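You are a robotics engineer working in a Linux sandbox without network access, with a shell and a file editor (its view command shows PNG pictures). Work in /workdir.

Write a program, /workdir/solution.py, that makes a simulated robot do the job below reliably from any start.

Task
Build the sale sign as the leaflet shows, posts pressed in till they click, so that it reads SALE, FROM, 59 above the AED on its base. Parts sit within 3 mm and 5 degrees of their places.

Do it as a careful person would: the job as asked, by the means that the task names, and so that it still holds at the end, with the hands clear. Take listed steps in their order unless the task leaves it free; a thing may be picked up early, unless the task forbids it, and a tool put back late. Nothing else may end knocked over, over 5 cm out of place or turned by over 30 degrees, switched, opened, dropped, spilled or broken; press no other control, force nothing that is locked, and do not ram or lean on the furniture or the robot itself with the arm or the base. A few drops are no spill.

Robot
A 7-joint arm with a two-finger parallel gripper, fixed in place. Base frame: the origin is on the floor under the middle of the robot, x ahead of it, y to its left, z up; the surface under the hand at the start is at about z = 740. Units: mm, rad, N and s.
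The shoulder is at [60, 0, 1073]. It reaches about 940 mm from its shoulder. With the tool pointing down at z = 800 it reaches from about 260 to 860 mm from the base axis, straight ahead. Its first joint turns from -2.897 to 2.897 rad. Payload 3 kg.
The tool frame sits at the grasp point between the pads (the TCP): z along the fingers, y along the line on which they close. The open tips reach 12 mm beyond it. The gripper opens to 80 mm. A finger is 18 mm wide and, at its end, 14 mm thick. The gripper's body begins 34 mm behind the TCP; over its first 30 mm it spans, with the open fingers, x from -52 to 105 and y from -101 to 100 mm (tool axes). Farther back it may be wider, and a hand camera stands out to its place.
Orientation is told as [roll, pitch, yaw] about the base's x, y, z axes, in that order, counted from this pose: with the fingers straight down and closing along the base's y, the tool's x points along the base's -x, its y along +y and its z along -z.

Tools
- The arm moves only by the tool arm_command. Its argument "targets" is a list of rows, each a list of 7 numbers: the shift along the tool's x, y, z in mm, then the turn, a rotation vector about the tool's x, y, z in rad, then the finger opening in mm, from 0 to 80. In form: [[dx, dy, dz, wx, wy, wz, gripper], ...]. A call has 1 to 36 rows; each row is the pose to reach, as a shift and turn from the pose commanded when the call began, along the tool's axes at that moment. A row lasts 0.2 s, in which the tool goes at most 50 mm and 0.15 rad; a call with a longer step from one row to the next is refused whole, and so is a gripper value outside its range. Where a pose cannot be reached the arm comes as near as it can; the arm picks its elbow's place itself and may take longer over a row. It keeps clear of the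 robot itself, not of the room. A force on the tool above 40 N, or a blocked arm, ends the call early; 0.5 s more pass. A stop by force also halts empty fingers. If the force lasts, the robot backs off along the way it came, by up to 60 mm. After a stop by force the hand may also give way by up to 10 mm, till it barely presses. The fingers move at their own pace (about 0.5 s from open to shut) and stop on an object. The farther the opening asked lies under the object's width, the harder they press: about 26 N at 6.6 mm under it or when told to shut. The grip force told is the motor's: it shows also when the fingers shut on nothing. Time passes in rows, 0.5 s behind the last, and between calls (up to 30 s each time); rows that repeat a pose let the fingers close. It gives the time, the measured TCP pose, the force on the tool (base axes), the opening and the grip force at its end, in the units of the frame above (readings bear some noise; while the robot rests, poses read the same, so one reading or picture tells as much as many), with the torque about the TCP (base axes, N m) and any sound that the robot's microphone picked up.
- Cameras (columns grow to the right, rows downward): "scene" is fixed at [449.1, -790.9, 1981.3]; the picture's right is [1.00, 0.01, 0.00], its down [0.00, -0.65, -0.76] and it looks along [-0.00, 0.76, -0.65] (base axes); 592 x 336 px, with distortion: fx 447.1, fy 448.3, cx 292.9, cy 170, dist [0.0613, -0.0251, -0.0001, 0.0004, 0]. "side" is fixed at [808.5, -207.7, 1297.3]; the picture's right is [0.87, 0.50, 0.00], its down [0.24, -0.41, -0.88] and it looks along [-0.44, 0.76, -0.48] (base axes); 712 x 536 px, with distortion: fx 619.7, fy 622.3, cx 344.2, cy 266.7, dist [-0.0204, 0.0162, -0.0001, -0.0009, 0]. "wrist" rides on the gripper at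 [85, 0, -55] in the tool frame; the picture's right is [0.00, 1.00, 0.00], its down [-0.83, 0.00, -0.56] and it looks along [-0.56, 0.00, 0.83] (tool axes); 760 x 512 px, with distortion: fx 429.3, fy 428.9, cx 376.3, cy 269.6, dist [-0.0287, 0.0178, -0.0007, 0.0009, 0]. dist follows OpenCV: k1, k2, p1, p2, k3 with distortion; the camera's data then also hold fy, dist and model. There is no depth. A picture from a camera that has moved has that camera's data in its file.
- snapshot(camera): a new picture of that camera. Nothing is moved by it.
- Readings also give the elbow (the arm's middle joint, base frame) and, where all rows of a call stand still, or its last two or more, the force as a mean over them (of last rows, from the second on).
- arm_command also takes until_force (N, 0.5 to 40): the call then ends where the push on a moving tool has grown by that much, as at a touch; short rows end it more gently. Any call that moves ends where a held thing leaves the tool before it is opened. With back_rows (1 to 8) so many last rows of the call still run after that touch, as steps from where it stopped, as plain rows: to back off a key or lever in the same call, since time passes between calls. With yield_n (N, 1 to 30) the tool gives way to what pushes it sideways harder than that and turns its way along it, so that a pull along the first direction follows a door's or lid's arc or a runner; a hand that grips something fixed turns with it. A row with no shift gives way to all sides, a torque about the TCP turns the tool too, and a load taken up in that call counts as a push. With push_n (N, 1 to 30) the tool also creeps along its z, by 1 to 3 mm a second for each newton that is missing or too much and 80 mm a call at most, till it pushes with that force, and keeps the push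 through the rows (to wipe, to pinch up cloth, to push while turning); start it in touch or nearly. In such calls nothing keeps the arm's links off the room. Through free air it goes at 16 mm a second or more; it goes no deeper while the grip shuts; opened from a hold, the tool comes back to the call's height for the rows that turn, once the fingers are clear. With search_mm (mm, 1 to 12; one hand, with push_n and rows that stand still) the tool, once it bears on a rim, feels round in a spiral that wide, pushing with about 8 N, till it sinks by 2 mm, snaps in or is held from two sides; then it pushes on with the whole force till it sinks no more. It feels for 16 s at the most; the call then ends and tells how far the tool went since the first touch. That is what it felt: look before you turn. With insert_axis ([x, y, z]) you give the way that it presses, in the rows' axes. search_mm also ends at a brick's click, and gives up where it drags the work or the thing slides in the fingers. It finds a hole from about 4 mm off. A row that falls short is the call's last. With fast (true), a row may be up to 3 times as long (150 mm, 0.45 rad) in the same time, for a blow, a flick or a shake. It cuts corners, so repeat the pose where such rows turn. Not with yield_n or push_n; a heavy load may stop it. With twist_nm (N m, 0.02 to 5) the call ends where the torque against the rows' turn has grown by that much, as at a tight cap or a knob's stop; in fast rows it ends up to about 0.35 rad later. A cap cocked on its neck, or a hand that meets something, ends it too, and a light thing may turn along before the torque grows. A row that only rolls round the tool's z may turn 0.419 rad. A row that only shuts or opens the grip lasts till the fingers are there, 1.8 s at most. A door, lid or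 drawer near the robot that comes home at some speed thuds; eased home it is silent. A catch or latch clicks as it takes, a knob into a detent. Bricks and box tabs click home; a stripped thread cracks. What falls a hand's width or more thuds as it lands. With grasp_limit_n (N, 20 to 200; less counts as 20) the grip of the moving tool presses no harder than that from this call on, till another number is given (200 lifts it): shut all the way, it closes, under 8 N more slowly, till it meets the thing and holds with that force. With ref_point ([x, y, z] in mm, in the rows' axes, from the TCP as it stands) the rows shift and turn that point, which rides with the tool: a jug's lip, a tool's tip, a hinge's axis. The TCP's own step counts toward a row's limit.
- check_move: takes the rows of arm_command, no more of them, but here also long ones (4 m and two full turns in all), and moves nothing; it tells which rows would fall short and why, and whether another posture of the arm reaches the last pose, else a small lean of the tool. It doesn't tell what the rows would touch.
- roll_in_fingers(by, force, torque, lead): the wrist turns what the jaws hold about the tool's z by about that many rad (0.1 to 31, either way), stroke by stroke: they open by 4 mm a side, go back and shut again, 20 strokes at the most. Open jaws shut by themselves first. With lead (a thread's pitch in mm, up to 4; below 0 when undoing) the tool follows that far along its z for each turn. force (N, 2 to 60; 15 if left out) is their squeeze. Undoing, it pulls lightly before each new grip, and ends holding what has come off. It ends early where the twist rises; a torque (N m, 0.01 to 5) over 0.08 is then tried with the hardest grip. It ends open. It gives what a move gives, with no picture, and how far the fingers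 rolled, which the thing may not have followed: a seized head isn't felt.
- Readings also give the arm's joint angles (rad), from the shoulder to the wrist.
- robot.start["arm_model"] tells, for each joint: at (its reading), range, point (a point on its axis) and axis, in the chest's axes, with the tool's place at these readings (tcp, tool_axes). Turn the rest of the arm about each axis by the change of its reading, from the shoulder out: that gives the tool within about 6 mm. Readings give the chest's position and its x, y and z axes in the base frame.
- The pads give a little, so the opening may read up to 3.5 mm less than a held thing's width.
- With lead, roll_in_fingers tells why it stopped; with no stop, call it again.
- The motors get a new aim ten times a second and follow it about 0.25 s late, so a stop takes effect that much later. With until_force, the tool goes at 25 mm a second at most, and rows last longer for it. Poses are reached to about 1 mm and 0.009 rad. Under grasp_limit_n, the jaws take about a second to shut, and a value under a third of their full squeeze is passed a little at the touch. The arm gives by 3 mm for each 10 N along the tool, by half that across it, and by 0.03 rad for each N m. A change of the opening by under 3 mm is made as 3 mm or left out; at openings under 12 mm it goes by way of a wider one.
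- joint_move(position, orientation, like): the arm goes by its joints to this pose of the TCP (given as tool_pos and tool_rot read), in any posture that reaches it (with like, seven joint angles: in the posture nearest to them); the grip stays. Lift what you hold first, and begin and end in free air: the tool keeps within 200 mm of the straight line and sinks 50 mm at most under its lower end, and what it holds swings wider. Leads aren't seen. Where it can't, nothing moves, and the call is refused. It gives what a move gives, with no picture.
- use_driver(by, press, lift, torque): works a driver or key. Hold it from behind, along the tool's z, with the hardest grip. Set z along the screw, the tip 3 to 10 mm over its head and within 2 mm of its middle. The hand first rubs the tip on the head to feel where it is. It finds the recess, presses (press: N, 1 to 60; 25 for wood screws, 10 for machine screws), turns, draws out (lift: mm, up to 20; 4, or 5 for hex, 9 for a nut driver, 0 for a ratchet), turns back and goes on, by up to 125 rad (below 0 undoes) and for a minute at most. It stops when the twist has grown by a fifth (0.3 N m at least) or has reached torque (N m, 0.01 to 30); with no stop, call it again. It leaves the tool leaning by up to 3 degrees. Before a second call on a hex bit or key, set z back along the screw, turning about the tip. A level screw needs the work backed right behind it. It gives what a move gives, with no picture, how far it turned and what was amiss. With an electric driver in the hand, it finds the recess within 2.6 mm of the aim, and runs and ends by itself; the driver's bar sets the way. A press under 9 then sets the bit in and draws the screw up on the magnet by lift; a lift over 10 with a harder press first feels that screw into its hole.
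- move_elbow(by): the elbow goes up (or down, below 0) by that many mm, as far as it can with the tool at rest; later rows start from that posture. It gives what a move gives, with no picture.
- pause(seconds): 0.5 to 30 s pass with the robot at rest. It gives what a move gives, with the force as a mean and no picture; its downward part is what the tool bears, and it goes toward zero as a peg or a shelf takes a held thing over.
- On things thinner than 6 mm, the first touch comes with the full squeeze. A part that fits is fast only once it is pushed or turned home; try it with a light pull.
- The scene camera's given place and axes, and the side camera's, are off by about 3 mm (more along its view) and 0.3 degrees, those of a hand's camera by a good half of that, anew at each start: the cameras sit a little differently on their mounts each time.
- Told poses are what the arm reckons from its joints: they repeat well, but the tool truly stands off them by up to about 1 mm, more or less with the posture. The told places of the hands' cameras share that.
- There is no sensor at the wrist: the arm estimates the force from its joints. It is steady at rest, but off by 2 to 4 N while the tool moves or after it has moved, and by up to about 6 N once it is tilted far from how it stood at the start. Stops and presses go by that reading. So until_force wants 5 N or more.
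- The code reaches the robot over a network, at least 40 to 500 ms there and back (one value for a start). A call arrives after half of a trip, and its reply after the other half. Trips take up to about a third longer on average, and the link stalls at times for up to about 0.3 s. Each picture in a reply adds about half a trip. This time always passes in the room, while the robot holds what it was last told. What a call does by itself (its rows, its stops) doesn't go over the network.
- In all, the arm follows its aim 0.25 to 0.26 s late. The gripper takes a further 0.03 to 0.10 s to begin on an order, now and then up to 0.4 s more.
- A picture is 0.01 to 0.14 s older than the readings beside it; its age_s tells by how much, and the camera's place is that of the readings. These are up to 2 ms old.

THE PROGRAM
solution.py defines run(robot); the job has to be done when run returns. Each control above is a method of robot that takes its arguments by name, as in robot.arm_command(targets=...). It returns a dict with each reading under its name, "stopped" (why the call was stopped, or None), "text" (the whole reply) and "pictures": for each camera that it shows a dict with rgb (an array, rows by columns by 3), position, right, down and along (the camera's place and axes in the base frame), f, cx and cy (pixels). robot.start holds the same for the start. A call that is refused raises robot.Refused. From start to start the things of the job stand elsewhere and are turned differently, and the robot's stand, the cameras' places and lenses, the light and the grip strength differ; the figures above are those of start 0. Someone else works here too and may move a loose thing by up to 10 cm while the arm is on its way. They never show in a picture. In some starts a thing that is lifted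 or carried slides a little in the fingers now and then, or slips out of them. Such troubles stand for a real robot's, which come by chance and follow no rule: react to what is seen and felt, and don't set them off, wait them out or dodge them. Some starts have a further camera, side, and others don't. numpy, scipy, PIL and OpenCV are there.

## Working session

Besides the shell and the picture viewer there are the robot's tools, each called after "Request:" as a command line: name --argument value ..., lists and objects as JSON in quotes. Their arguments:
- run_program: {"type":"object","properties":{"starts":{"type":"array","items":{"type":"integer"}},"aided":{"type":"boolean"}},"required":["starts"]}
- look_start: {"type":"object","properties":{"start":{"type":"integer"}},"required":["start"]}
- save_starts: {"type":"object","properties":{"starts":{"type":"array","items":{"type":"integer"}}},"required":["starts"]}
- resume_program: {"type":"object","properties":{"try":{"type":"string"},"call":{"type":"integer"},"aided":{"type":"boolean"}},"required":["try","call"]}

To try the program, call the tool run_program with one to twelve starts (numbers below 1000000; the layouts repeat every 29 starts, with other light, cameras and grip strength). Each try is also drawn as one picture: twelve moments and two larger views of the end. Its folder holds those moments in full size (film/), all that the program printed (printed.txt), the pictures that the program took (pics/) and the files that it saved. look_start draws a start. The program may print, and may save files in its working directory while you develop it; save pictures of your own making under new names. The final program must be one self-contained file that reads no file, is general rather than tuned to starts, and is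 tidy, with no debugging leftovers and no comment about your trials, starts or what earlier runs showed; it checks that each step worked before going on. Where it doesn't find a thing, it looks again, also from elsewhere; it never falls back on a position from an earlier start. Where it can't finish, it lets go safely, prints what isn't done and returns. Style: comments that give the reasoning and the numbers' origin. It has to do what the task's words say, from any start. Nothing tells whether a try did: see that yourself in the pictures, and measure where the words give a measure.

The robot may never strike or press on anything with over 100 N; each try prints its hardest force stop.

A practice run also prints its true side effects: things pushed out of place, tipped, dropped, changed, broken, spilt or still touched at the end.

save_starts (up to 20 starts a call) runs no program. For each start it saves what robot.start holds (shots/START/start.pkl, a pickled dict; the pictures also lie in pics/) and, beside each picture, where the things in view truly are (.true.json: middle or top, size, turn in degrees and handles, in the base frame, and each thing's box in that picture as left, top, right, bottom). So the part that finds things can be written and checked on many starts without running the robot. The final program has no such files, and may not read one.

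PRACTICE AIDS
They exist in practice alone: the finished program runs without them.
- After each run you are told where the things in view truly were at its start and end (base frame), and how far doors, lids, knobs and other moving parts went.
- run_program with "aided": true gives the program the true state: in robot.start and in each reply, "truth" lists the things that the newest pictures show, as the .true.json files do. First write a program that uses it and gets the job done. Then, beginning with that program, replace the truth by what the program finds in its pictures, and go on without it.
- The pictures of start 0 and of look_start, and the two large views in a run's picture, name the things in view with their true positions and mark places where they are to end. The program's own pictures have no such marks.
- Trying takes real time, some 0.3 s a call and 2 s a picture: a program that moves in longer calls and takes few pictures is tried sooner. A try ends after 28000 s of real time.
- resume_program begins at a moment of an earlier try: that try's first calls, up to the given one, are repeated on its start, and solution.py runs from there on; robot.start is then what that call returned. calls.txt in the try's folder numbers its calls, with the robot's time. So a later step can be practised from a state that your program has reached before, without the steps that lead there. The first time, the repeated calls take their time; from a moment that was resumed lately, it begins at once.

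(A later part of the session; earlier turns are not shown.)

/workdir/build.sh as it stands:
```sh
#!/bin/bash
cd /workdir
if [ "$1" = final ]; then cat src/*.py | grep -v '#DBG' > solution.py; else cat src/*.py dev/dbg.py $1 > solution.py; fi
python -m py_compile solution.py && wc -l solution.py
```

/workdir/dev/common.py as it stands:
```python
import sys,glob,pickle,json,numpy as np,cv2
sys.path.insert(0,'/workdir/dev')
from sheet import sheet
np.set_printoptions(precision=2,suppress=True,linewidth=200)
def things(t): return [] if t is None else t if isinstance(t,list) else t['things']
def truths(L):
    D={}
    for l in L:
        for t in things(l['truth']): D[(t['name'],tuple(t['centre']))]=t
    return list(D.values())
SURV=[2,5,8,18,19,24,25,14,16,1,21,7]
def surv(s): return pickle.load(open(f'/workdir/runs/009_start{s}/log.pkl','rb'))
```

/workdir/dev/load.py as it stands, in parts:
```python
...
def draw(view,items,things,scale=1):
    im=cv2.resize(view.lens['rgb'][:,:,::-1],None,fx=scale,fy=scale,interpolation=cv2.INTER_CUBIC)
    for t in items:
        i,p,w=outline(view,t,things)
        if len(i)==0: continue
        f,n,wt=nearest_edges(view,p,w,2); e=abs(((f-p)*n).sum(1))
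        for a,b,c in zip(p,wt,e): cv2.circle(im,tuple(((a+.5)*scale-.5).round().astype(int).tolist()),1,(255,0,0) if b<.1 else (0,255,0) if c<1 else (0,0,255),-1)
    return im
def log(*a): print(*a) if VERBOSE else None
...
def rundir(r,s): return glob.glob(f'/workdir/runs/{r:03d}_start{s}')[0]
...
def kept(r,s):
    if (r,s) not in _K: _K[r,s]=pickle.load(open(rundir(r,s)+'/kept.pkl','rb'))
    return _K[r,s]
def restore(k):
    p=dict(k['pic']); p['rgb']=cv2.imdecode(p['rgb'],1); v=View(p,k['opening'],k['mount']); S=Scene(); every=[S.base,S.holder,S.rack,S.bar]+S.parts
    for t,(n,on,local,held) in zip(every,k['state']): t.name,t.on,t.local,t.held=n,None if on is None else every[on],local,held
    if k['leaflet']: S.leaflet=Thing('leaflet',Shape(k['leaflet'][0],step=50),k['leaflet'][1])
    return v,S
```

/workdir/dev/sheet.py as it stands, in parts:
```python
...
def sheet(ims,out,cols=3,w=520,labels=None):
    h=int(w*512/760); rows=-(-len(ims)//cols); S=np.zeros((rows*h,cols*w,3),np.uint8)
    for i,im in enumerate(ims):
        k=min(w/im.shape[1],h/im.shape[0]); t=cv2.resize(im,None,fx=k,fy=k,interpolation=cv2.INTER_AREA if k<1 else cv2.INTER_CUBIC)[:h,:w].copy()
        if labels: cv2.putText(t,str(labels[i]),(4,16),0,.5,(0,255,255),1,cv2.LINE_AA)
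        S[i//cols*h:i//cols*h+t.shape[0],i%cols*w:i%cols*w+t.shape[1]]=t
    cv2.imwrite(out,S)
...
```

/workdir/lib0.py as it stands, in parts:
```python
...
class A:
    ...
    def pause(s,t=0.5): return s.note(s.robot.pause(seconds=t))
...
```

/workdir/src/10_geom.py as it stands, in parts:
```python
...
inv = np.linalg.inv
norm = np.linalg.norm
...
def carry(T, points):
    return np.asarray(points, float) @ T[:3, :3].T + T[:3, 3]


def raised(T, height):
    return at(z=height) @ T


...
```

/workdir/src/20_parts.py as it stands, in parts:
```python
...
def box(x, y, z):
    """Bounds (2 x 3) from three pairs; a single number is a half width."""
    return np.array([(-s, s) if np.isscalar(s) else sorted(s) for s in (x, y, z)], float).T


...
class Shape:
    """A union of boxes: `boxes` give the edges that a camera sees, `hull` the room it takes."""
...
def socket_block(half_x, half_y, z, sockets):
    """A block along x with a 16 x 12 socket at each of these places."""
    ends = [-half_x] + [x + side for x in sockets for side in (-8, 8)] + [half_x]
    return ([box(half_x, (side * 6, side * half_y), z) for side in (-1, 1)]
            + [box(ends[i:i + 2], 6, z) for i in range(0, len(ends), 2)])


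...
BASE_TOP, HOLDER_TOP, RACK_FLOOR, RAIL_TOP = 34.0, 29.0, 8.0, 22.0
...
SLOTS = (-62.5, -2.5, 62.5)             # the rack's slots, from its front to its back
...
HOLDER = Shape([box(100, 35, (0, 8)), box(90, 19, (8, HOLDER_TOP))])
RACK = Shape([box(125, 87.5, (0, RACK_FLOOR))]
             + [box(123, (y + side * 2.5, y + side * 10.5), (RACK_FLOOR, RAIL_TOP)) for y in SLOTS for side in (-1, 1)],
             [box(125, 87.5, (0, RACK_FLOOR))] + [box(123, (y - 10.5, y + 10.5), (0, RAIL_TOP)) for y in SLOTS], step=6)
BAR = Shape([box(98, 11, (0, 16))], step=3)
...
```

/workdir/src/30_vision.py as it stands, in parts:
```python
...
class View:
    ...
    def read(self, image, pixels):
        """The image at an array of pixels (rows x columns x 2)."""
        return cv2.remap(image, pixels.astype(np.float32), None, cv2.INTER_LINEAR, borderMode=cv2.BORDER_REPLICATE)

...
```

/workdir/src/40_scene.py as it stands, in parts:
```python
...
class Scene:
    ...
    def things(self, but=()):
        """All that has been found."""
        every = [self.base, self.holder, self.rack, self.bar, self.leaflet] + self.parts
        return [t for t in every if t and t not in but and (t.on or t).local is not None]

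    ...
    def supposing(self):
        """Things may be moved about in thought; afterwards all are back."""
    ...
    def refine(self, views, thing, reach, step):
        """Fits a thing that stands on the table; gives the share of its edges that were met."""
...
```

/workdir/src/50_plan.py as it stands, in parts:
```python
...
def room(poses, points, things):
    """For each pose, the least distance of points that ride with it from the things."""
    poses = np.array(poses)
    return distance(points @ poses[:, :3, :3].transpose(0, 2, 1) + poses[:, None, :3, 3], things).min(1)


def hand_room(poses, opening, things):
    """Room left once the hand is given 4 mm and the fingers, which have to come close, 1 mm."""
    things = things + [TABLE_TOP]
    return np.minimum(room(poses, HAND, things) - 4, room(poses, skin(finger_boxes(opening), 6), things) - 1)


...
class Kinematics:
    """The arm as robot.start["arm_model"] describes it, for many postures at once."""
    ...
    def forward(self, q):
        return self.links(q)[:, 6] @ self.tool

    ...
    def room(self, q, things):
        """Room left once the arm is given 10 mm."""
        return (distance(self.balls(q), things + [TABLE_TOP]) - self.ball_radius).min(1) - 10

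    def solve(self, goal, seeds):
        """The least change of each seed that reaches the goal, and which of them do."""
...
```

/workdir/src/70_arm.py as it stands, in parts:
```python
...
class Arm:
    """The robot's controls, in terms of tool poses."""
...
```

View /workdir/v/sheet.png

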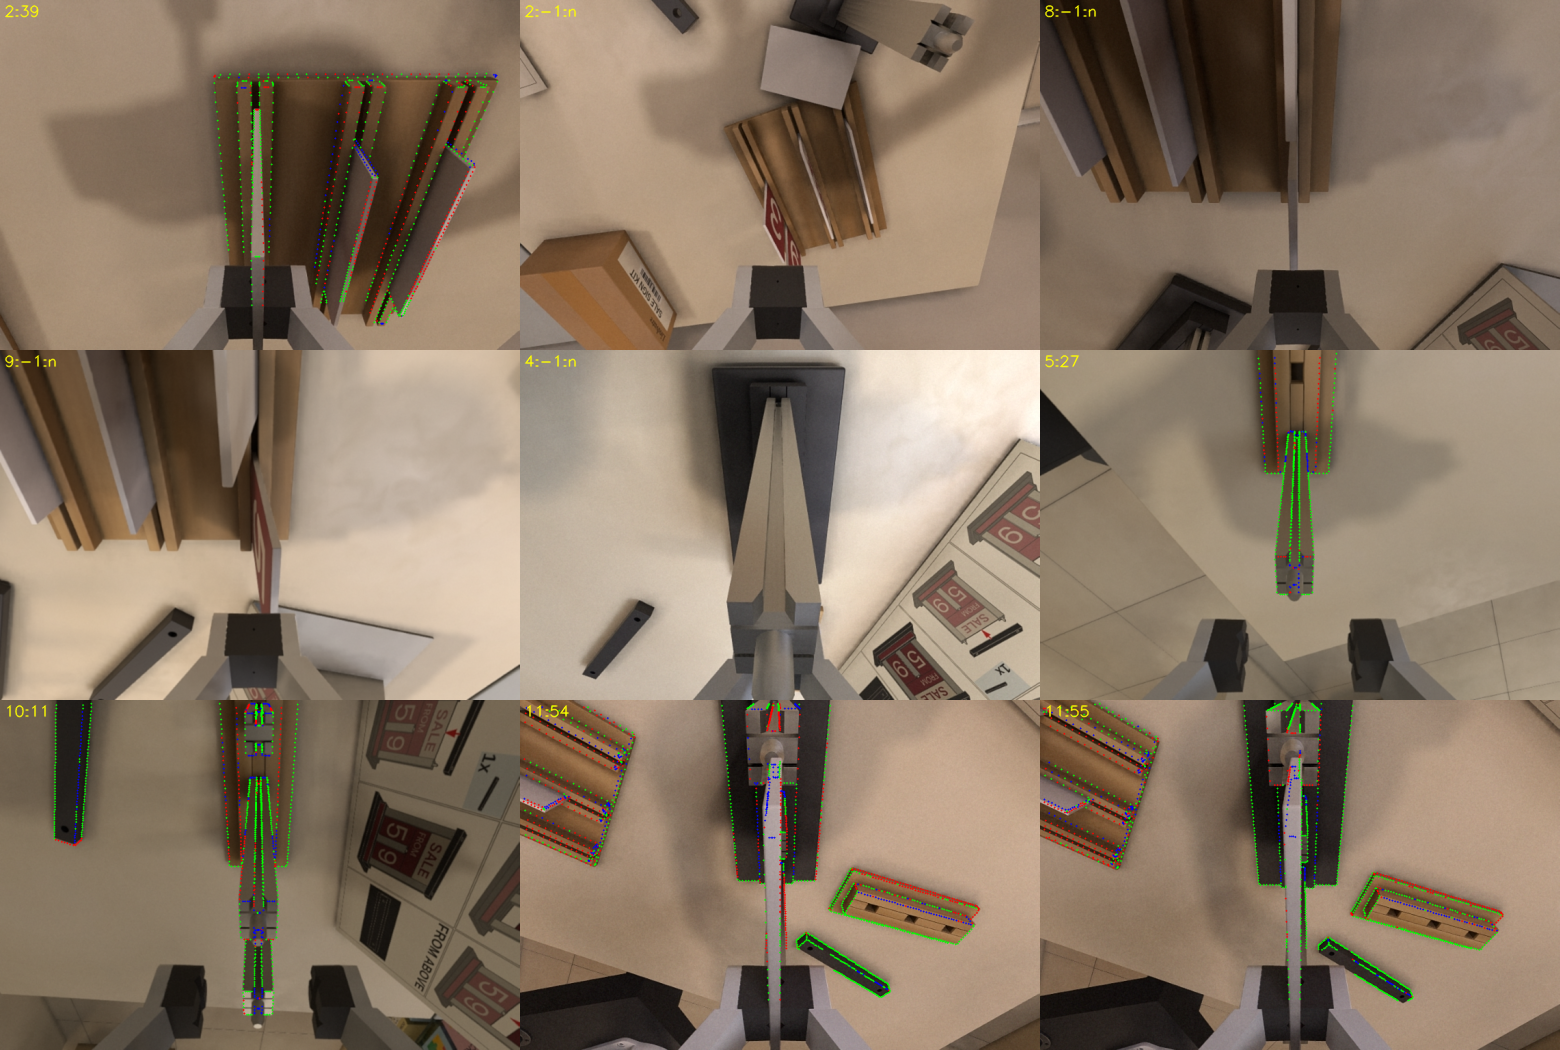

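View /workdir/runs/011_start2/film.png

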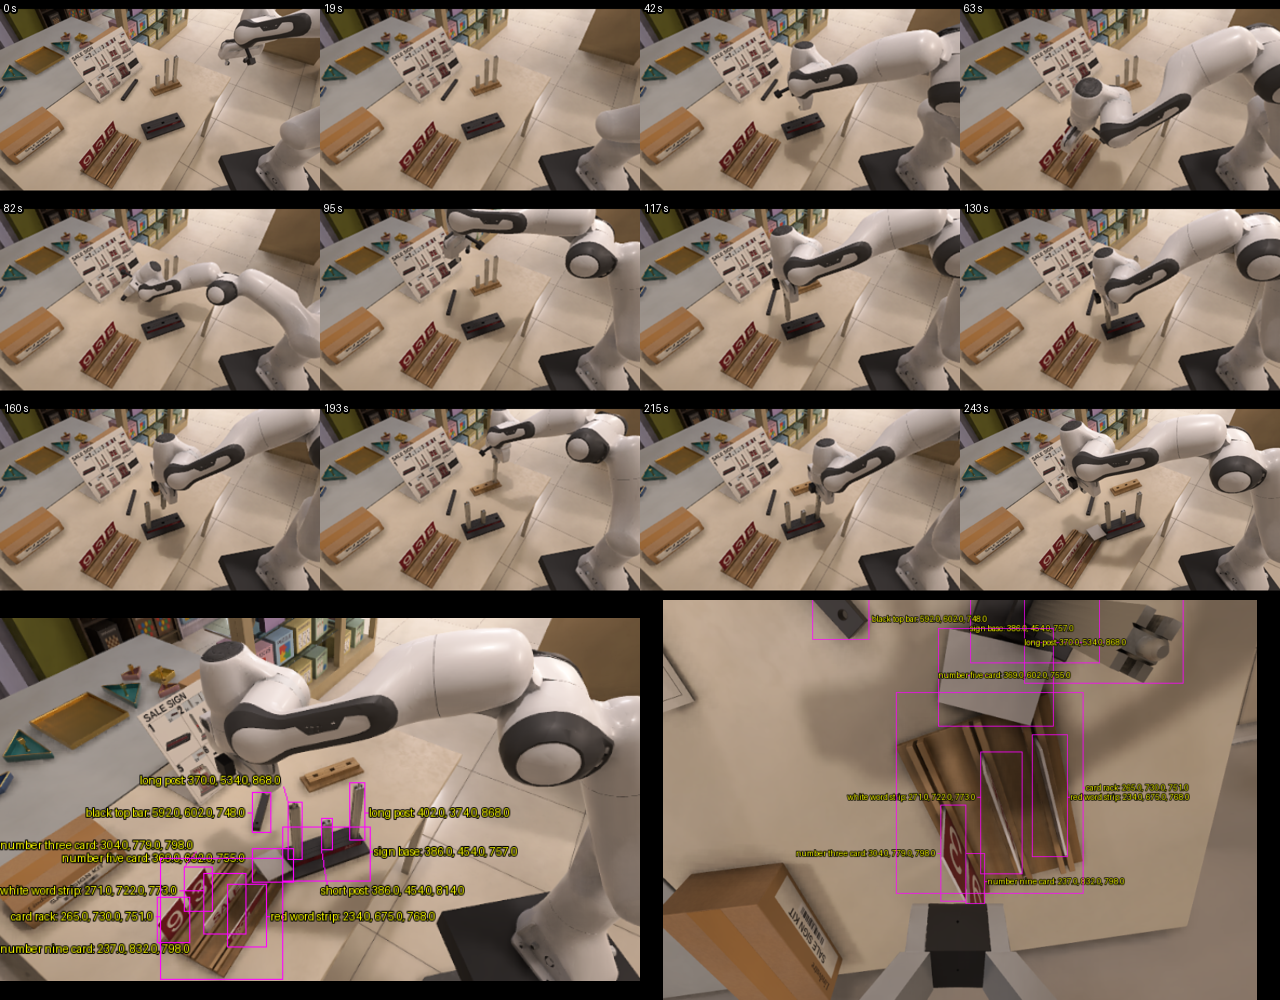

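```bash
cd /workdir; cat > dev/t_slip.py <<'E'
from load import *
r=int(sys.argv[1])
for d in sorted(glob.glob(f'/workdir/runs/{r:03d}_start*'),key=lambda d:int(d.split('start')[1])):
    s=int(d.split('start')[1]); K=kept(r,s); out={}
    for i,k in enumerate(K):
        h=[x for x in k['state'] if x[3]]
        if not h or not k['truth']: continue
        v,S=restore(k); h=[t for t in S.things() if t.held][0]; c=carry(v.hand@h.T,(h.shape.hull[:,0].min(0)+h.shape.hull[:,1].max(0))/2)
        T=k['truth']; T=T if isinstance(T,list) else T['things']
        t=min(T,key=lambda t:norm(np.array(t['centre'])-c))
        e=v.hand[:3,:3].T@(t['centre']-c)
        out.setdefault(h.name,[]).append('%d:%.0f,%.0f,%d'%(i,e[0],e[2],t['tilt']))
    print(s,' | '.join(n[:5]+' '+' '.join(o[:2]+o[-1:]) for n,o in out.items()))
E
cd dev; python t_slip.py 11
```

```text
1 first 13:2,0,0 14:-2,1,0 17:-0,0,0 | short 21:1,0,0 22:-0,1,0 25:-1,0,0 | secon 29:1,1,0 30:-1,0,0 33:-2,0,0 | 5 37:-0,-0,0 38:-1,1,0 38:-1,1,0
2 first 15:-1,0,0 16:1,1,0 19:-0,1,0 | short 23:-1,0,0 24:0,0,0 27:-0,1,0 | secon 31:-0,1,0 32:0,1,0 35:-0,1,0 | 5 39:1,0,0 40:69,137,0 40:69,137,0
3 first 15:-1,-0,0 16:-1,0,0 19:-2,1,0 | short 23:-1,-0,0 24:1,1,0 27:1,1,0 | secon 31:-1,0,0 32:-1,1,0 35:-1,1,0 | 5 39:1,-0,0 40:1,0,0 40:1,0,0
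4 first 13:-2,0,0 14:-1,1,0 17:-1,1,0 | short 21:-1,0,0 22:-2,1,0 25:-1,1,0 | secon 29:-1,0,0 30:2,1,0 33:1,1,0 | 5 37:-1,-0,0 38:2,0,0 41:2,1,0 | 9 45:2,0,0 46:-1,1,0 50:39,34,0
5 first 13:-1,1,0 14:1,1,0 17:1,1,0 | short 21:1,-0,0 22:1,0,0 25:1,-0,1
6 first 13:-2,0,0 14:-1,1,0 17:-2,1,0 | short 21:-2,0,0 22:-1,1,0 25:-0,1,0 | secon 29:1,1,0 30:-1,1,0 33:-1,0,0 | 5 37:1,-0,0 38:-1,1,0 41:-1,0,0 | 9 45:1,0,0 46:-1,1,0 49:-0,0,0 | FROM 53:2,0,0 54:-1,0,0 57:-1,1,0 | SALE 61:3,0,0 62:0,0,0 65:0,0,0 | top b 69:-0,1,0 70:0,-0,0 73:-1,0,0
7 first 13:-1,1,0 14:-0,1,0 17:0,0,0 | short 21:-1,0,0 22:-1,0,0 25:-1,0,0 | secon 29:-1,0,0 30:-0,0,0 33:-0,0,0 | 5 37:-0,1,0 38:0,1,0 41:1,1,0 | 9 45:1,0,0 46:-2,-0,0 49:-1,0,0 | FROM 53:-1,0,0 54:1,-0,0 57:1,-0,0 | SALE 61:1,0,0 62:-0,-0,0 65:0,0,0 | top b 69:0,-0,0 70:1,2,3 73:0,2,1
8 first 13:0,0,0 14:-0,1,0 17:0,1,1 | short 21:0,-0,0 22:-1,1,0 25:0,1,0 | secon 29:0,1,0 30:0,1,0 33:-0,0,0 | 5 37:0,34,0 37:0,34,0
9 first 13:-2,0,0 14:0,1,0 17:1,1,1 | short 21:-2,0,0 22:1,1,0 25:-0,1,0 | secon 29:-1,0,0 30:1,1,0 33:-0,1,0 | 5 39:-9,32,5 39:-9,32,5
10 
11 first 13:-0,0,0 14:0,0,0 17:0,0,1 | short 21:1,0,0 22:1,0,0 25:0,0,0 | secon 29:1,1,0 30:1,1,0 33:1,1,0 | 5 37:1,0,0 38:1,-0,0 41:1,0,0 | 9 45:-0,0,0 46:-1,0,0 49:-0,0,0 | FROM 53:6,1,1 54:6,1,1 56:6,1,1
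12 first 13:-1,0,0 14:-1,0,0 17:-0,1,0 | short 21:0,1,1 22:-0,1,0 25:0,0,0 | secon 29:-0,0,0 30:-1,0,0 33:-1,0,0 | 5 37:0,0,0 38:1,0,0 41:0,1,0 | 9 45:0,-0,0 46:-0,0,0 49:-0,0,0 | FROM 53:-0,0,0 54:1,1,0 57:1,1,0 | SALE 61:-0,-0,0 62:1,-0,0 65:1,-0,0 | top b 69:-1,0,0 70:-1,-0,0 73:-1,-0,0
```

```bash
cd /workdir; tail -8 runs/011_start8/calls.txt; tail -8 runs/011_start9/calls.txt; cat > dev/exp1.py <<'E'

def run(robot):
    arm=Arm(robot); arm.grip=0.0
    def show(tag,r):
        print(tag,r['time_s'],r['tool_pos'],r['opening'],r['finger_force'],r['contact_force'],r['stopped'],[l for l in r['text'].split('\n') if l.startswith('heard')])
    show('start',robot.start)
    for i in range(3): show('still',robot.pause(seconds=2))
    for i in range(14):
        r=robot.arm_command(targets=[[0,0,-5,0,0,0,0]]); show('up',r)
        if r['opening']<1: break
    for i in range(3): show('still',robot.pause(seconds=5))
E
./build.sh dev/exp1.py
```

```text
117 203.0 s pause
118 203.3 s snapshot
119 205.9 s arm_command
120 206.2 s snapshot
121 207.5 s arm_command
122 209.7 s arm_command
123 211.0 s pause
124 211.3 s snapshot
128 216.6 s pause
129 216.8 s snapshot
130 219.2 s arm_command
131 219.4 s snapshot
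132 220.6 s arm_command
133 222.6 s arm_command
134 223.8 s pause
135 224.0 s snapshot
1425 solution.py
```

Request:
resume_program --try "011_start8" --call 121 --aided true

```text
start 8: the program ran to its end; ended at 238 s after 11 calls; force stops 0; side effects: none; picture: runs/012_start8/film.png
truly, at the start (base frame, mm): sign base middle [435.0, 482.0, 757.0], turned 108.0 degrees; number nine card middle [160.0, 843.0, 798.0], turned -34.0 degrees; number five card middle [301.0, 748.0, 798.0], turned -34.0 degrees; red word strip middle [169.0, 686.0, 768.0], turned -34.0 degrees; white word strip middle [202.0, 736.0, 773.0], turned -34.0 degrees; black top bar middle [569.0, 591.0, 748.0], turned -52.0 degrees; long post middle [663.0, 370.0, 862.0], turned -49.0 degrees; short post middle [624.0, 416.0, 809.0], turned -49.0 degrees; long post middle [702.0, 324.0, 862.0], turned -49.0 degrees; post holder middle [663.0, 370.0, 754.0], turned -49.0 degrees
truly, at the end (base frame, mm): sign base middle [435.0, 482.0, 757.0], turned 109.0 degrees; number nine card middle [160.0, 843.0, 798.0], turned -34.0 degrees; number five card middle [301.0, 751.0, 798.0], turned -34.0 degrees; red word strip middle [169.0, 686.0, 768.0], turned -34.0 degrees; white word strip middle [202.0, 736.0, 773.0], turned -34.0 degrees; black top bar middle [569.0, 591.0, 748.0], turned -52.0 degrees; long post middle [409.0, 560.0, 868.0], turned 109.0 degrees; short post middle [435.0, 482.0, 814.0], turned 109.0 degrees; long post middle [461.0, 405.0, 868.0], turned 109.0 degrees; number three card middle [230.0, 795.0, 798.0], turned -34.0 degrees; card rack middle [196.0, 744.0, 751.0], turned -34.0 degrees; sale sign leaflet middle [720.0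, 733.0, 873.0], turned -52.0 degrees; sign kit carton middle [417.0, 1153.0, 780.0], turned -49.0 degrees
start 207.5 [299.5, 752.1, 842.2] 2.6 27.9 [-2.0, 0.1, 2.0] None []
still 210.2 [299.4, 751.9, 842.2] 2.6 28.2 [-2.0, 0.0, 2.4] None []
still 213.0 [299.4, 751.9, 842.2] 2.6 28.0 [-2.1, -0.1, 2.3] None []
still 215.8 [299.4, 751.9, 842.3] 2.6 27.4 [-2.1, 0.0, 2.4] None []
up 216.8 [299.6, 751.9, 845.8] 2.6 28.1 [-1.5, 0.0, -0.6] None []
up 217.7 [299.0, 752.5, 851.4] 2.6 28.2 [-1.2, 0.0, -1.7] None []
up 218.7 [299.1, 752.4, 856.3] 2.6 27.9 [-0.9, -0.2, -1.9] None []
up 219.7 [299.0, 752.4, 861.1] 3.1 0.0 [-0.6, -0.1, -1.3] None []
up 220.3 [299.2, 752.4, 862.0] 0.0 21.4 [-0.8, -0.1, -1.1] stopped in row 1: the held thing left the tool; the commanded pose is now the measured one []
still 226.1 [299.2, 752.4, 862.1] 0.0 21.7 [-0.6, 0.0, -1.2] None []
still 231.9 [299.2, 752.4, 862.1] 0.0 21.7 [-0.7, 0.0, -1.1] None []
still 237.7 [299.2, 752.4, 862.1] 0.0 22.3 [-0.8, 0.1, -1.2] None []
```

```bash
cd /workdir; cat dev/world.py | head -20; cat > dev/t_route.py <<'E'
from load import *
from world import *
r,s=int(sys.argv[1]),int(sys.argv[2]); k=kept(r,s)[-1]; v,S=restore(k)
KIN=Kinematics(pickle.load(open(f'/workdir/shots/{s}/start.pkl','rb')))
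h=[t for t in S.things() if t.held][0]; load=carry(h.T,h.shape.skin); things=S.things(but=[h])
T=KIN.forward(k['q'])[0]; q=k['q']; print(T[:3,3],k['T'][:3,3],q)
for hh in range(0,330,15):
    q,good=KIN.solve(raised(T,hh),q)
    if not good[0]: break
    P=KIN.forward(q)
    print(hh,hand_room(P,3,things).round(),KIN.room(q,things).round(),room(P,load,things).round(),q.round(2))
E
cd dev; python t_route.py 11 1;  python t_route.py 11 3
```

```text
from load import *
from lay import layout
import os
if os.path.exists('/workdir/dev/leaflets.pkl'): LEAF=pickle.load(open('/workdir/dev/leaflets.pkl','rb'))
else:
    LEAF={}
    for s in SURV+[0,13]:
        L=surv(s) if s in SURV else pickle.load(open(f'/workdir/runs/008_start{s}/log.pkl','rb'))
        lf=find_leaflet([View(l['pic'],80,np.eye(4)) for l in L if l['cam']=='wrist']); LEAF[s]=(lf.shape.boxes,lf.T)
    pickle.dump(LEAF,open('/workdir/dev/leaflets.pkl','wb'))
def world(s):
    S=Scene(); F=true_fixtures(layout(s))
    for n,T in F.items(): getattr(S,n).T=T
    if s in LEAF: S.leaflet=Thing('leaflet',Shape(LEAF[s][0],step=50),LEAF[s][1])
    st=pickle.load(open(f'/workdir/shots/{s}/start.pkl','rb')); K=Kinematics(st)
    steps=[post_step(S.posts[0],(-82,82)),post_step(S.posts[1],(0,)),post_step(S.posts[2],(-82,82)),card_step(S.numbers[2],-41,0),card_step(S.numbers[0],41,0),card_step(S.strips[0],0,100),card_step(S.strips[1],0,140),bar_step(S.bar)]
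    return S,K,Planner(K,S),steps
[391.91 734.91 876.08] [392.8 734.6 876.1] [ 1.22  1.16 -0.1   0.74 -0.06  1.22  1.42]
0 [42.] [48.] [12.] [[ 1.22  1.16 -0.1   0.74 -0.06  1.22  1.42]]
15 [49.] [48.] [12.] [[ 1.22  1.14 -0.1   0.74 -0.06  1.24  1.42]]
30 [59.] [48.] [12.] [[ 1.22  1.13 -0.1   0.72 -0.06  1.27  1.42]]
[413.67 720.67 876.18] [413.3 720.4 875.5] [ 1.09  1.17  0.06  0.7  -0.06  1.26 -1.31]
```

```bash
cd /workdir; cat > dev/zoom.py <<'E'
from load import *
ims=[]; lab=[]
for a in sys.argv[2:]:
    r,s,i=map(int,a.split(':')[:3]); v,S=restore(kept(r,s)[i]); h=[t for t in S.things() if t.held]
    im=draw(v,h if a.count(':')>2 else [],h,2); c=int(v.lens['cx']*2); ims.append(im[:,c-95:c+95]); lab.append(a)
out=np.hstack(ims)
for k,l in enumerate(lab): cv2.putText(out,l,(k*190+2,16),0,0.5,(0,255,255),1)
cv2.imwrite('/workdir/v/sheet.png',out)
E
cd dev; python zoom.py 0 11:11:53 11:11:54 11:6:53 11:6:54 11:6:61 11:6:62 11:6:45 11:6:46 11:7:70
```

```text
(no output)
```

View /workdir/v/sheet.png

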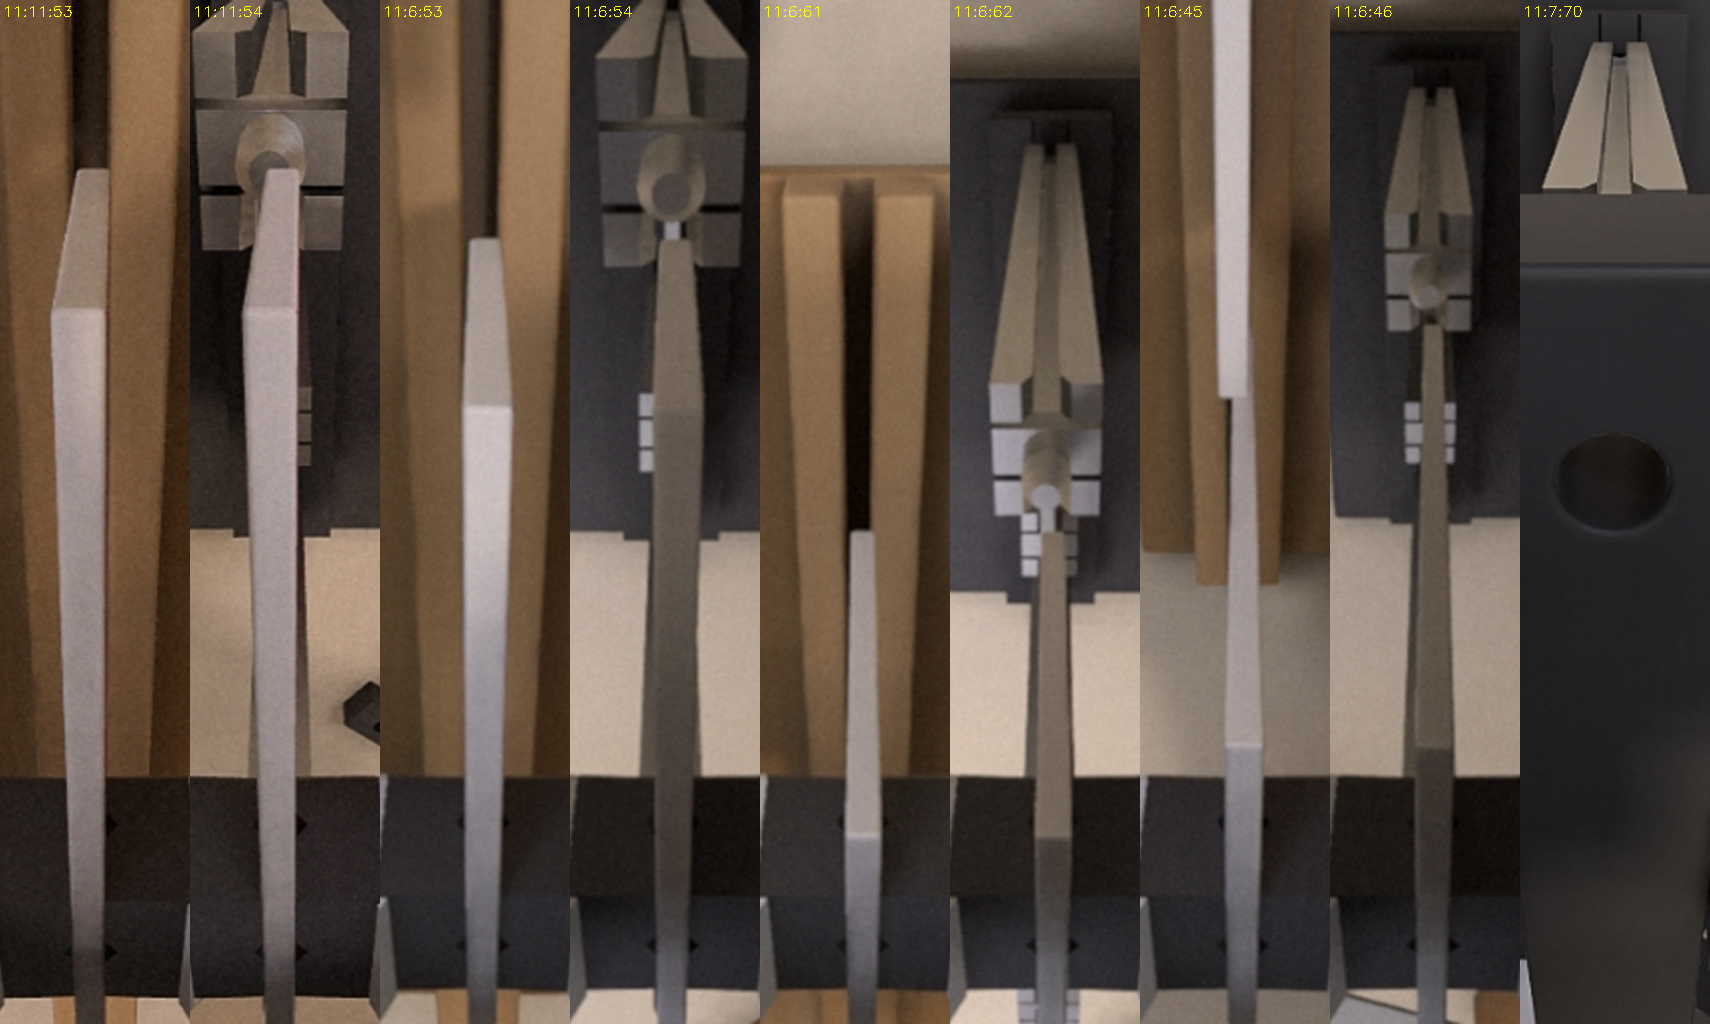

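```bash
cd /workdir; grep -E "#5[0-3] " runs/011_start11/log.txt; grep -h "check card rack" -A1 runs/011_start{6,7,12,11}/log.txt | grep -v -- "--" | cut -c1-90 | grep -v digit; cat > dev/crop.py <<'E'
from load import *
ims=[]; sc=float(sys.argv[1]); x0,x1,y0,y1=eval(sys.argv[2])
for a in sys.argv[3:]:
    r,s,i=map(int,a.split(':')[:3]); v,S=restore(kept(r,s)[i])
    im=draw(v,S.things(but=[S.leaflet]) if a.count(':')<3 else [],S.things(),sc); im=im[int(y0*sc):int(y1*sc),int(x0*sc):int(x1*sc)].copy(); cv2.putText(im,a,(2,16),0,0.5,(0,255,255),1); ims.append(im)
cv2.imwrite('/workdir/v/sheet.png',np.hstack(ims))
E
cd dev; python crop.py 2 250,500,0,512 11:11:51 11:11:52 11:1:35
```

```text
  257 #50 check base 0.75 [-0.12 -0.54 0.28]
  257 #50 verify 9 0.98 69 [0.08 0.05 -0.80 1.75 1.30 0.39]
  257 #50 == FROM
  257 #50 plan [15.0 -0.00 33.0] [0.00 0.00 -1.00] [0.00 0.00 134.0] 0.00 1.50
  257 #50 way 2 (1092 875) [1.32 0.40 0.00 2.07 0.00 0.67 -1.02]
  264 #51 check card rack 0.74 [-0.32 -0.13 0.08]
  264 #51 part 0.92 202 [-4.94 -0.94 0.16 -18.5 -0.01 -0.90]
  270 #52 grasp off [-0.74 0.46 0.39 -14.3 -0.65 -2.44] 2.40
  272 #53 load 0.78 91 [0.13 -0.31 -0.31 -10.5 4.74 -2.30] tip [0.29 0.07 -0.24]
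  272 #53 way 2 (866 1039) [0.30 0.61 0.72 1.51 -0.42 1.18 -3.36]
   60 #10 check card rack 0.73 [-0.60 -0.85 -0.57]
  202 #35 check card rack 0.59 [2.32 0.85 -0.10]
  202 #35 part 0.94 180 [-1.94 -0.02 0.05 -6.39 -0.00 -0.60]
  247 #43 check card rack 0.63 [-3.40 -0.48 0.11]
  247 #43 part 0.92 78 [2.43 -0.46 0.15 -7.91 0.01 1.60]
  291 #51 check card rack 0.65 [0.36 0.47 -0.17]
  291 #51 part 0.97 141 [1.78 0.02 0.16 -1.05 0.00 0.83]
  330 #59 check card rack 0.71 [3.20 -0.22 0.07]
  330 #59 part 0.93 149 [-1.86 0.01 0.13 -2.83 0.00 0.10]
   66 #10 check card rack 0.77 [0.29 0.16 0.05]
  219 #35 check card rack 0.77 [1.42 -0.28 0.08]
  219 #35 part 0.93 76 [-1.32 -0.43 0.01 -9.05 0.01 1.44]
  276 #43 check card rack 0.69 [-2.73 0.04 -0.56]
  276 #43 part 0.97 79 [1.67 0.20 0.09 1.86 -0.01 3.36]
  319 #51 check card rack 0.69 [2.72 0.44 0.43]
  319 #51 part 1.00 144 [-1.48 -0.10 -0.08 1.89 -0.00 -0.11]
  373 #59 check card rack 0.75 [0.38 0.07 -0.07]
  373 #59 part 0.95 211 [-1.86 -0.48 -0.07 -8.93 0.00 0.54]
   57 #10 check card rack 0.81 [-1.86 0.57 -0.01]
  163 #35 check card rack 0.76 [1.46 -0.21 -0.06]
  163 #35 part 0.96 128 [-2.26 0.03 0.20 -2.11 -0.00 -0.90]
  199 #43 check card rack 0.76 [-2.74 0.39 -0.10]
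  199 #43 part 0.99 70 [1.14 0.66 0.04 6.78 -0.01 3.65]
  244 #51 check card rack 0.66 [-0.07 0.11 0.23]
  244 #51 part 1.00 142 [0.66 -0.09 -0.04 -0.28 -0.00 -2.00]
  275 #59 check card rack 0.72 [2.65 0.07 -0.12]
  275 #59 part 0.96 149 [-2.29 -0.30 -0.06 -6.03 -0.00 -1.36]
   64 #10 check card rack 0.78 [-2.50 1.00 0.30]
  173 #35 check card rack 0.70 [2.62 -0.60 -0.10]
  173 #35 part 0.97 153 [-1.67 0.40 0.10 -0.23 -0.00 -0.35]
  216 #43 check card rack 0.68 [-3.64 1.48 0.02]
  216 #43 part 1.00 123 [1.24 -0.67 0.04 -5.86 -0.00 4.78]
  264 #51 check card rack 0.74 [-0.32 -0.13 0.08]
  264 #51 part 0.92 202 [-4.94 -0.94 0.16 -18.5 -0.01 -0.90]
```

View /workdir/v/sheet.png

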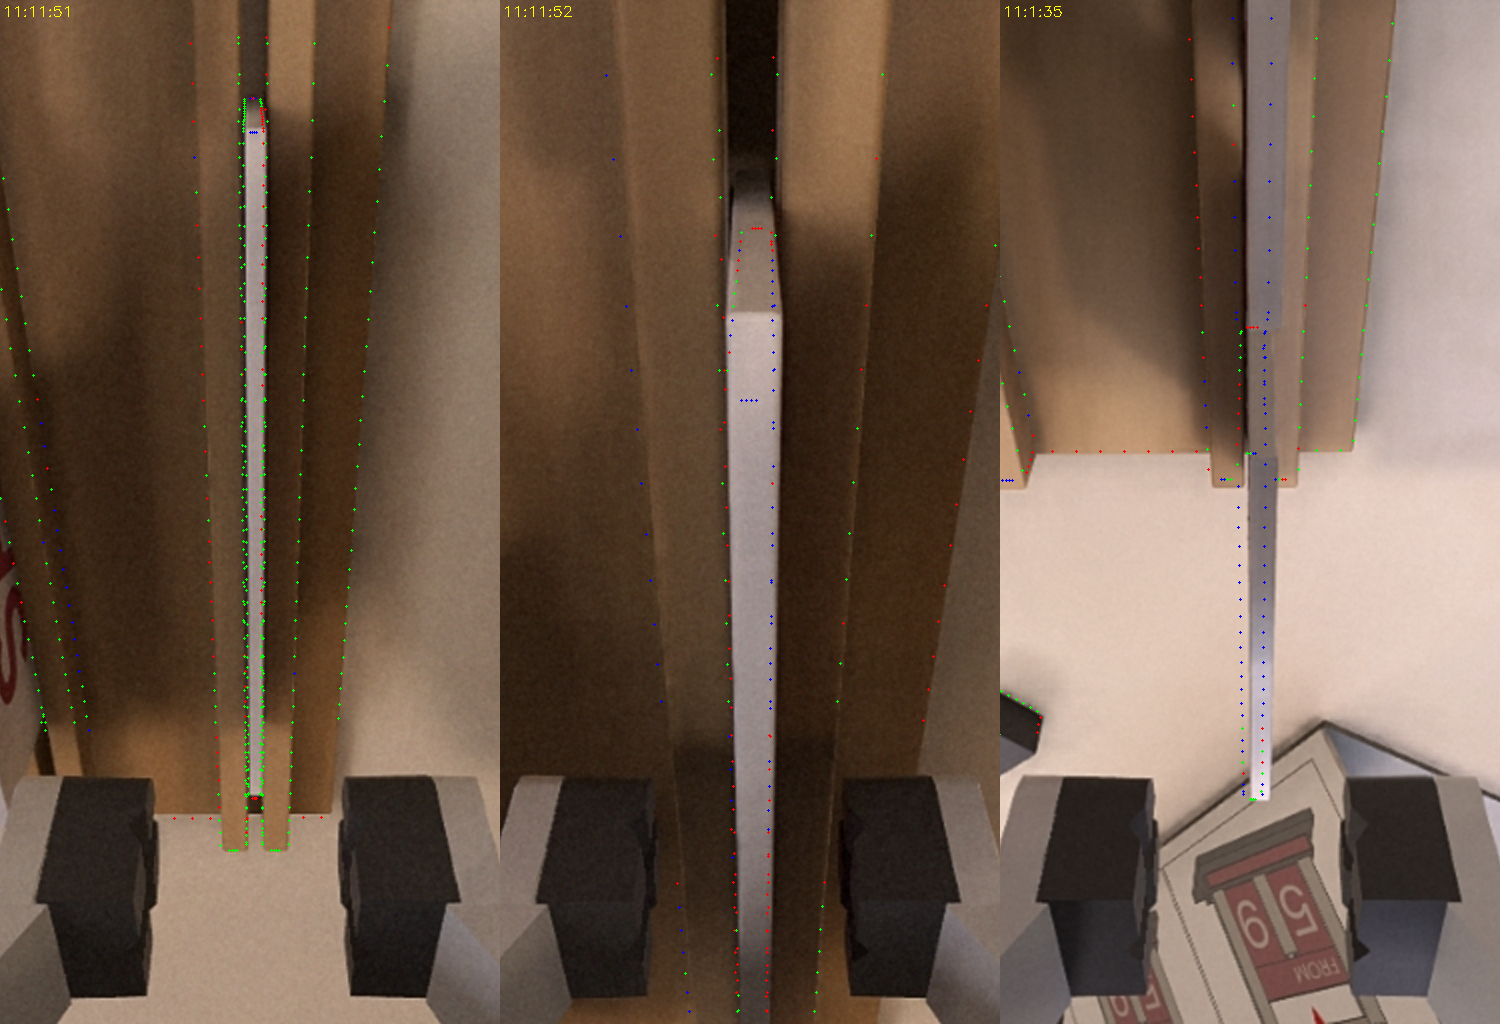

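```bash
cd /workdir; cat > dev/t1.py <<'E'
from load import *
K=kept(11,11)
for i in (10,43,50,51,52,53):
    v,S=restore(K[i]); f=S.strips[0]
    T=[t for t in K[i]['truth'] if t['name'] in('red word strip','card rack')]
    print(i,[(t['name'][:4],t['centre'],t['yaw']) for t in T],carry((v.hand if f.held else np.eye(4))@f.T,[0,0,20]).round(1),f.local[:3,3].round(1),S.rack.T[:3,3].round(1),v.hand[:3,3].round(1),K[i]['T'][:3,3],v.lens.get('age_s'))
# rack dimensions from many views
import itertools
best=[]
for half,ph in itertools.product((122,123,124,125),(124,125)):
    R=Shape([box(ph, 87.5, (0, RACK_FLOOR))]+ [box(half, (y + side * 2.5, y + side * 10.5), (RACK_FLOOR, RAIL_TOP)) for y in SLOTS for side in (-1, 1)],step=6)
    out=[]
    for s in (6,7,12,11):
        xs=[]
        for i in (35,43,51):
            v,S=restore(kept(11,s)[i]); S.rack.shape=R; T0=restore(kept(11,s)[11])[1].rack.T; S.rack.T=T0
            sh=S.refine([v],S.rack,4,1); xs.append((round(float((inv(T0)@S.rack.T)[0,3]),1),round(sh,2)))
        out.append(xs)
    print(half,ph,np.mean([[x[1] for x in o] for o in out]).round(3),[[x[0] for x in o] for o in out])
E
cd dev; python t1.py
```

```text
10 [('red ', [196.0, 581.0, 768.0], -46.0), ('card', [234.0, 631.0, 751.0], -46.0)] [197.3 578.5 768. ] [ 10.  -62.5   8. ] [235.2 629.1 740. ] [ 171.2  567.3 1000.9] [ 170.5  566.7 1001.3] 0.05
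43 [('red ', [196.0, 581.0, 768.0], -46.0), ('card', [234.0, 631.0, 751.0], -46.0)] [197.8 578.6 768. ] [ 10.  -62.5   8. ] [235.6 629.3 740. ] [224.7 731.6 880.8] [223.9 731.4 881. ] 0.045
50 [('red ', [196.0, 581.0, 768.0], -46.0), ('card', [234.0, 631.0, 751.0], -46.0)] [196.3 582.3 768. ] [ 10.  -62.5   8. ] [234.1 633.  740. ] [ 343.4  554.8 1092.2] [ 342.8  554.7 1092.2] 0.054
51 [('red ', [196.0, 581.0, 768.0], -46.0), ('card', [234.0, 631.0, 751.0], -46.0)] [196.3 582.3 768. ] [ 10.  -62.5   8. ] [234.1 633.  740. ] [207.5 572.1 874.7] [206.4 571.8 875. ] 0.041
52 [('red ', [196.0, 581.0, 768.0], -46.0), ('card', [234.0, 631.0, 751.0], -46.0)] [192.2 585.5 768.2] [  5.1 -63.4   8.2] [233.8 633.1 740. ] [203.7 574.7 781.5] [203.  574.4 781.7] 0.028
53 [('red ', [196.0, 581.0, 802.0], -46.0), ('card', [234.0, 631.0, 751.0], -46.0)] [192.2 586.  802.5] [-15.8   0.   33.4] [233.8 633.1 740. ] [203.2 574.7 815.9] [202.6 574.3 816.2] 0.027
122 124 0.697 [[3.3, -2.1, -1.7], [2.4, -2.3, 2.4], [2.5, -2.3, -2.3], [3.6, -2.0, -2.3]]
122 125 0.699 [[2.2, -2.1, -2.0], [2.4, -2.4, 2.5], [2.4, -2.3, -2.5], [3.6, -2.0, -2.4]]
123 124 0.692 [[1.5, -0.9, -0.5], [1.2, -1.1, 1.3], [0.5, -1.2, -1.2], [2.5, -1.0, -1.2]]
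123 125 0.692 [[2.3, -1.1, -0.7], [1.4, -1.3, 1.4], [1.5, -1.3, -1.3], [2.6, -1.0, -1.3]]
124 124 0.725 [[1.5, -0.1, -0.1], [0.4, -0.4, 0.5], [0.5, -0.3, -0.4], [1.6, -0.0, -0.2]]
124 125 0.691 [[0.5, 0.1, 0.4], [0.2, -0.1, 0.3], [-0.4, -0.2, -0.2], [1.5, 0.0, -0.2]]
125 124 0.69 [[1.5, 0.8, 0.5], [-0.5, 0.6, -0.3], [-0.5, 0.7, 0.3], [0.7, 0.9, 0.4]]
125 125 0.729 [[0.5, 0.9, 0.9], [-0.6, 0.6, -0.5], [-0.5, 0.7, 0.6], [0.6, 1.0, 0.8]]
```

```bash
cd /workdir; python - <<'E'
p='src/20_parts.py'; s=open(p).read()
s=s.replace('''RACK = Shape([box(125, 87.5, (0, RACK_FLOOR))]
             + [box(123, (y + side * 2.5, y + side * 10.5), (RACK_FLOOR, RAIL_TOP)) for y in SLOTS for side in (-1, 1)],
             [box(125, 87.5, (0, RACK_FLOOR))] + [box(123, (y - 10.5, y + 10.5), (0, RAIL_TOP)) for y in SLOTS], step=6)''','''RACK = Shape([box(124.5, 87.5, (0, RACK_FLOOR))]
             + [box(124.5, (y + side * 2.5, y + side * 10.5), (RACK_FLOOR, RAIL_TOP)) for y in SLOTS for side in (-1, 1)],
             [box(125, 87.5, (0, RACK_FLOOR))] + [box(125, (y - 10.5, y + 10.5), (0, RAIL_TOP)) for y in SLOTS], step=6)''')
open(p,'w').write(s)
E
cd dev; python crop.py 2 280,480,0,420 11:5:27 11:10:11 11:6:19 11:7:27
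```

```text
(no output)
```

View /workdir/v/sheet.png

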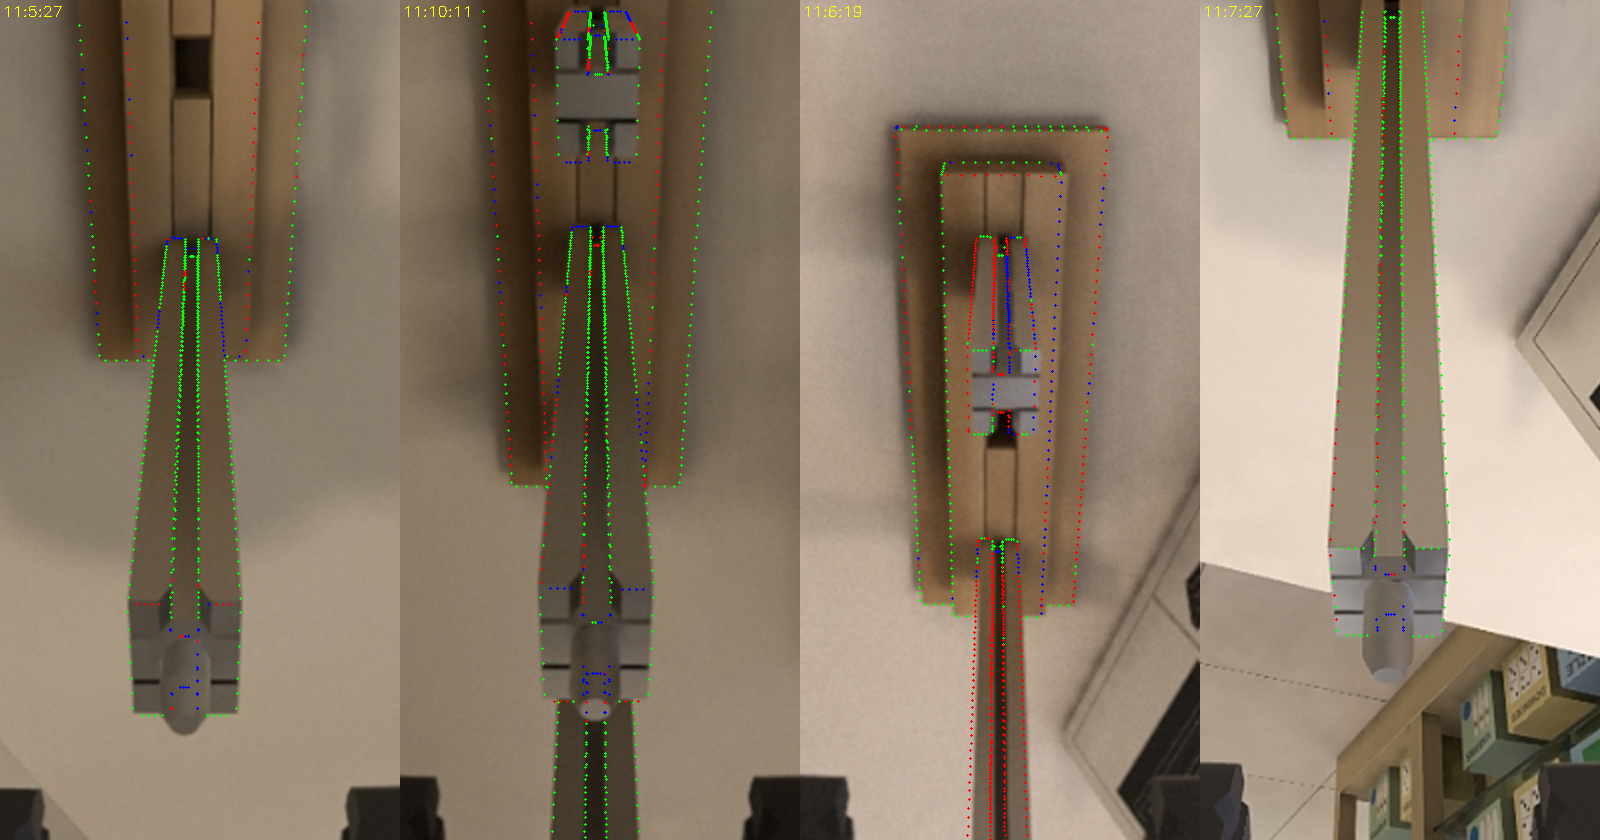

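```bash
cd /workdir; cat > dev/t1.py <<'E'
from load import *
import re
def events(r,s,word):
    return [int(re.search(r'#(\d+)',l).group(1)) for l in open(rundir(r,s)+'/log.txt') if word in l]
EV=[(s,i) for s in range(1,13) for i in events(11,s,'check post holder')]
VS=[restore(kept(11,s)[i]) for s,i in EV]
for hy,top,pl,sock in ((19,29,8,0),(20,29,8,0),(20,28,8,0),(20,30,8,0),(20,29,8,1),(20,29,6,1),(20,29,10,1),(20.5,29,8,1)):
    H=Shape([box(100, 35, (0, pl))]+(socket_block(90,hy,(pl,top),(-60,0,60)) if sock else [box(90, hy, (pl, top))]))
    out=[]
    for v,S in VS:
        S.holder.shape=H
        with S.supposing(): out.append(S.refine([v],S.holder,4,1))
    print(hy,top,pl,sock,np.mean(out).round(3),np.sort(out)[:5].round(2))
E
cd dev; python t1.py
```

```text
19 29 8 0 0.558 [0.44 0.45 0.46 0.46 0.48]
20 29 8 0 0.884 [0.69 0.83 0.83 0.83 0.83]
20 28 8 0 0.884 [0.69 0.82 0.83 0.84 0.84]
20 30 8 0 0.875 [0.68 0.8  0.82 0.83 0.83]
20 29 8 1 0.869 [0.7  0.76 0.78 0.78 0.8 ]
20 29 6 1 0.778 [0.62 0.66 0.69 0.7  0.7 ]
20 29 10 1 0.886 [0.71 0.81 0.82 0.83 0.84]
20.5 29 8 1 0.792 [0.58 0.65 0.65 0.68 0.68]
```

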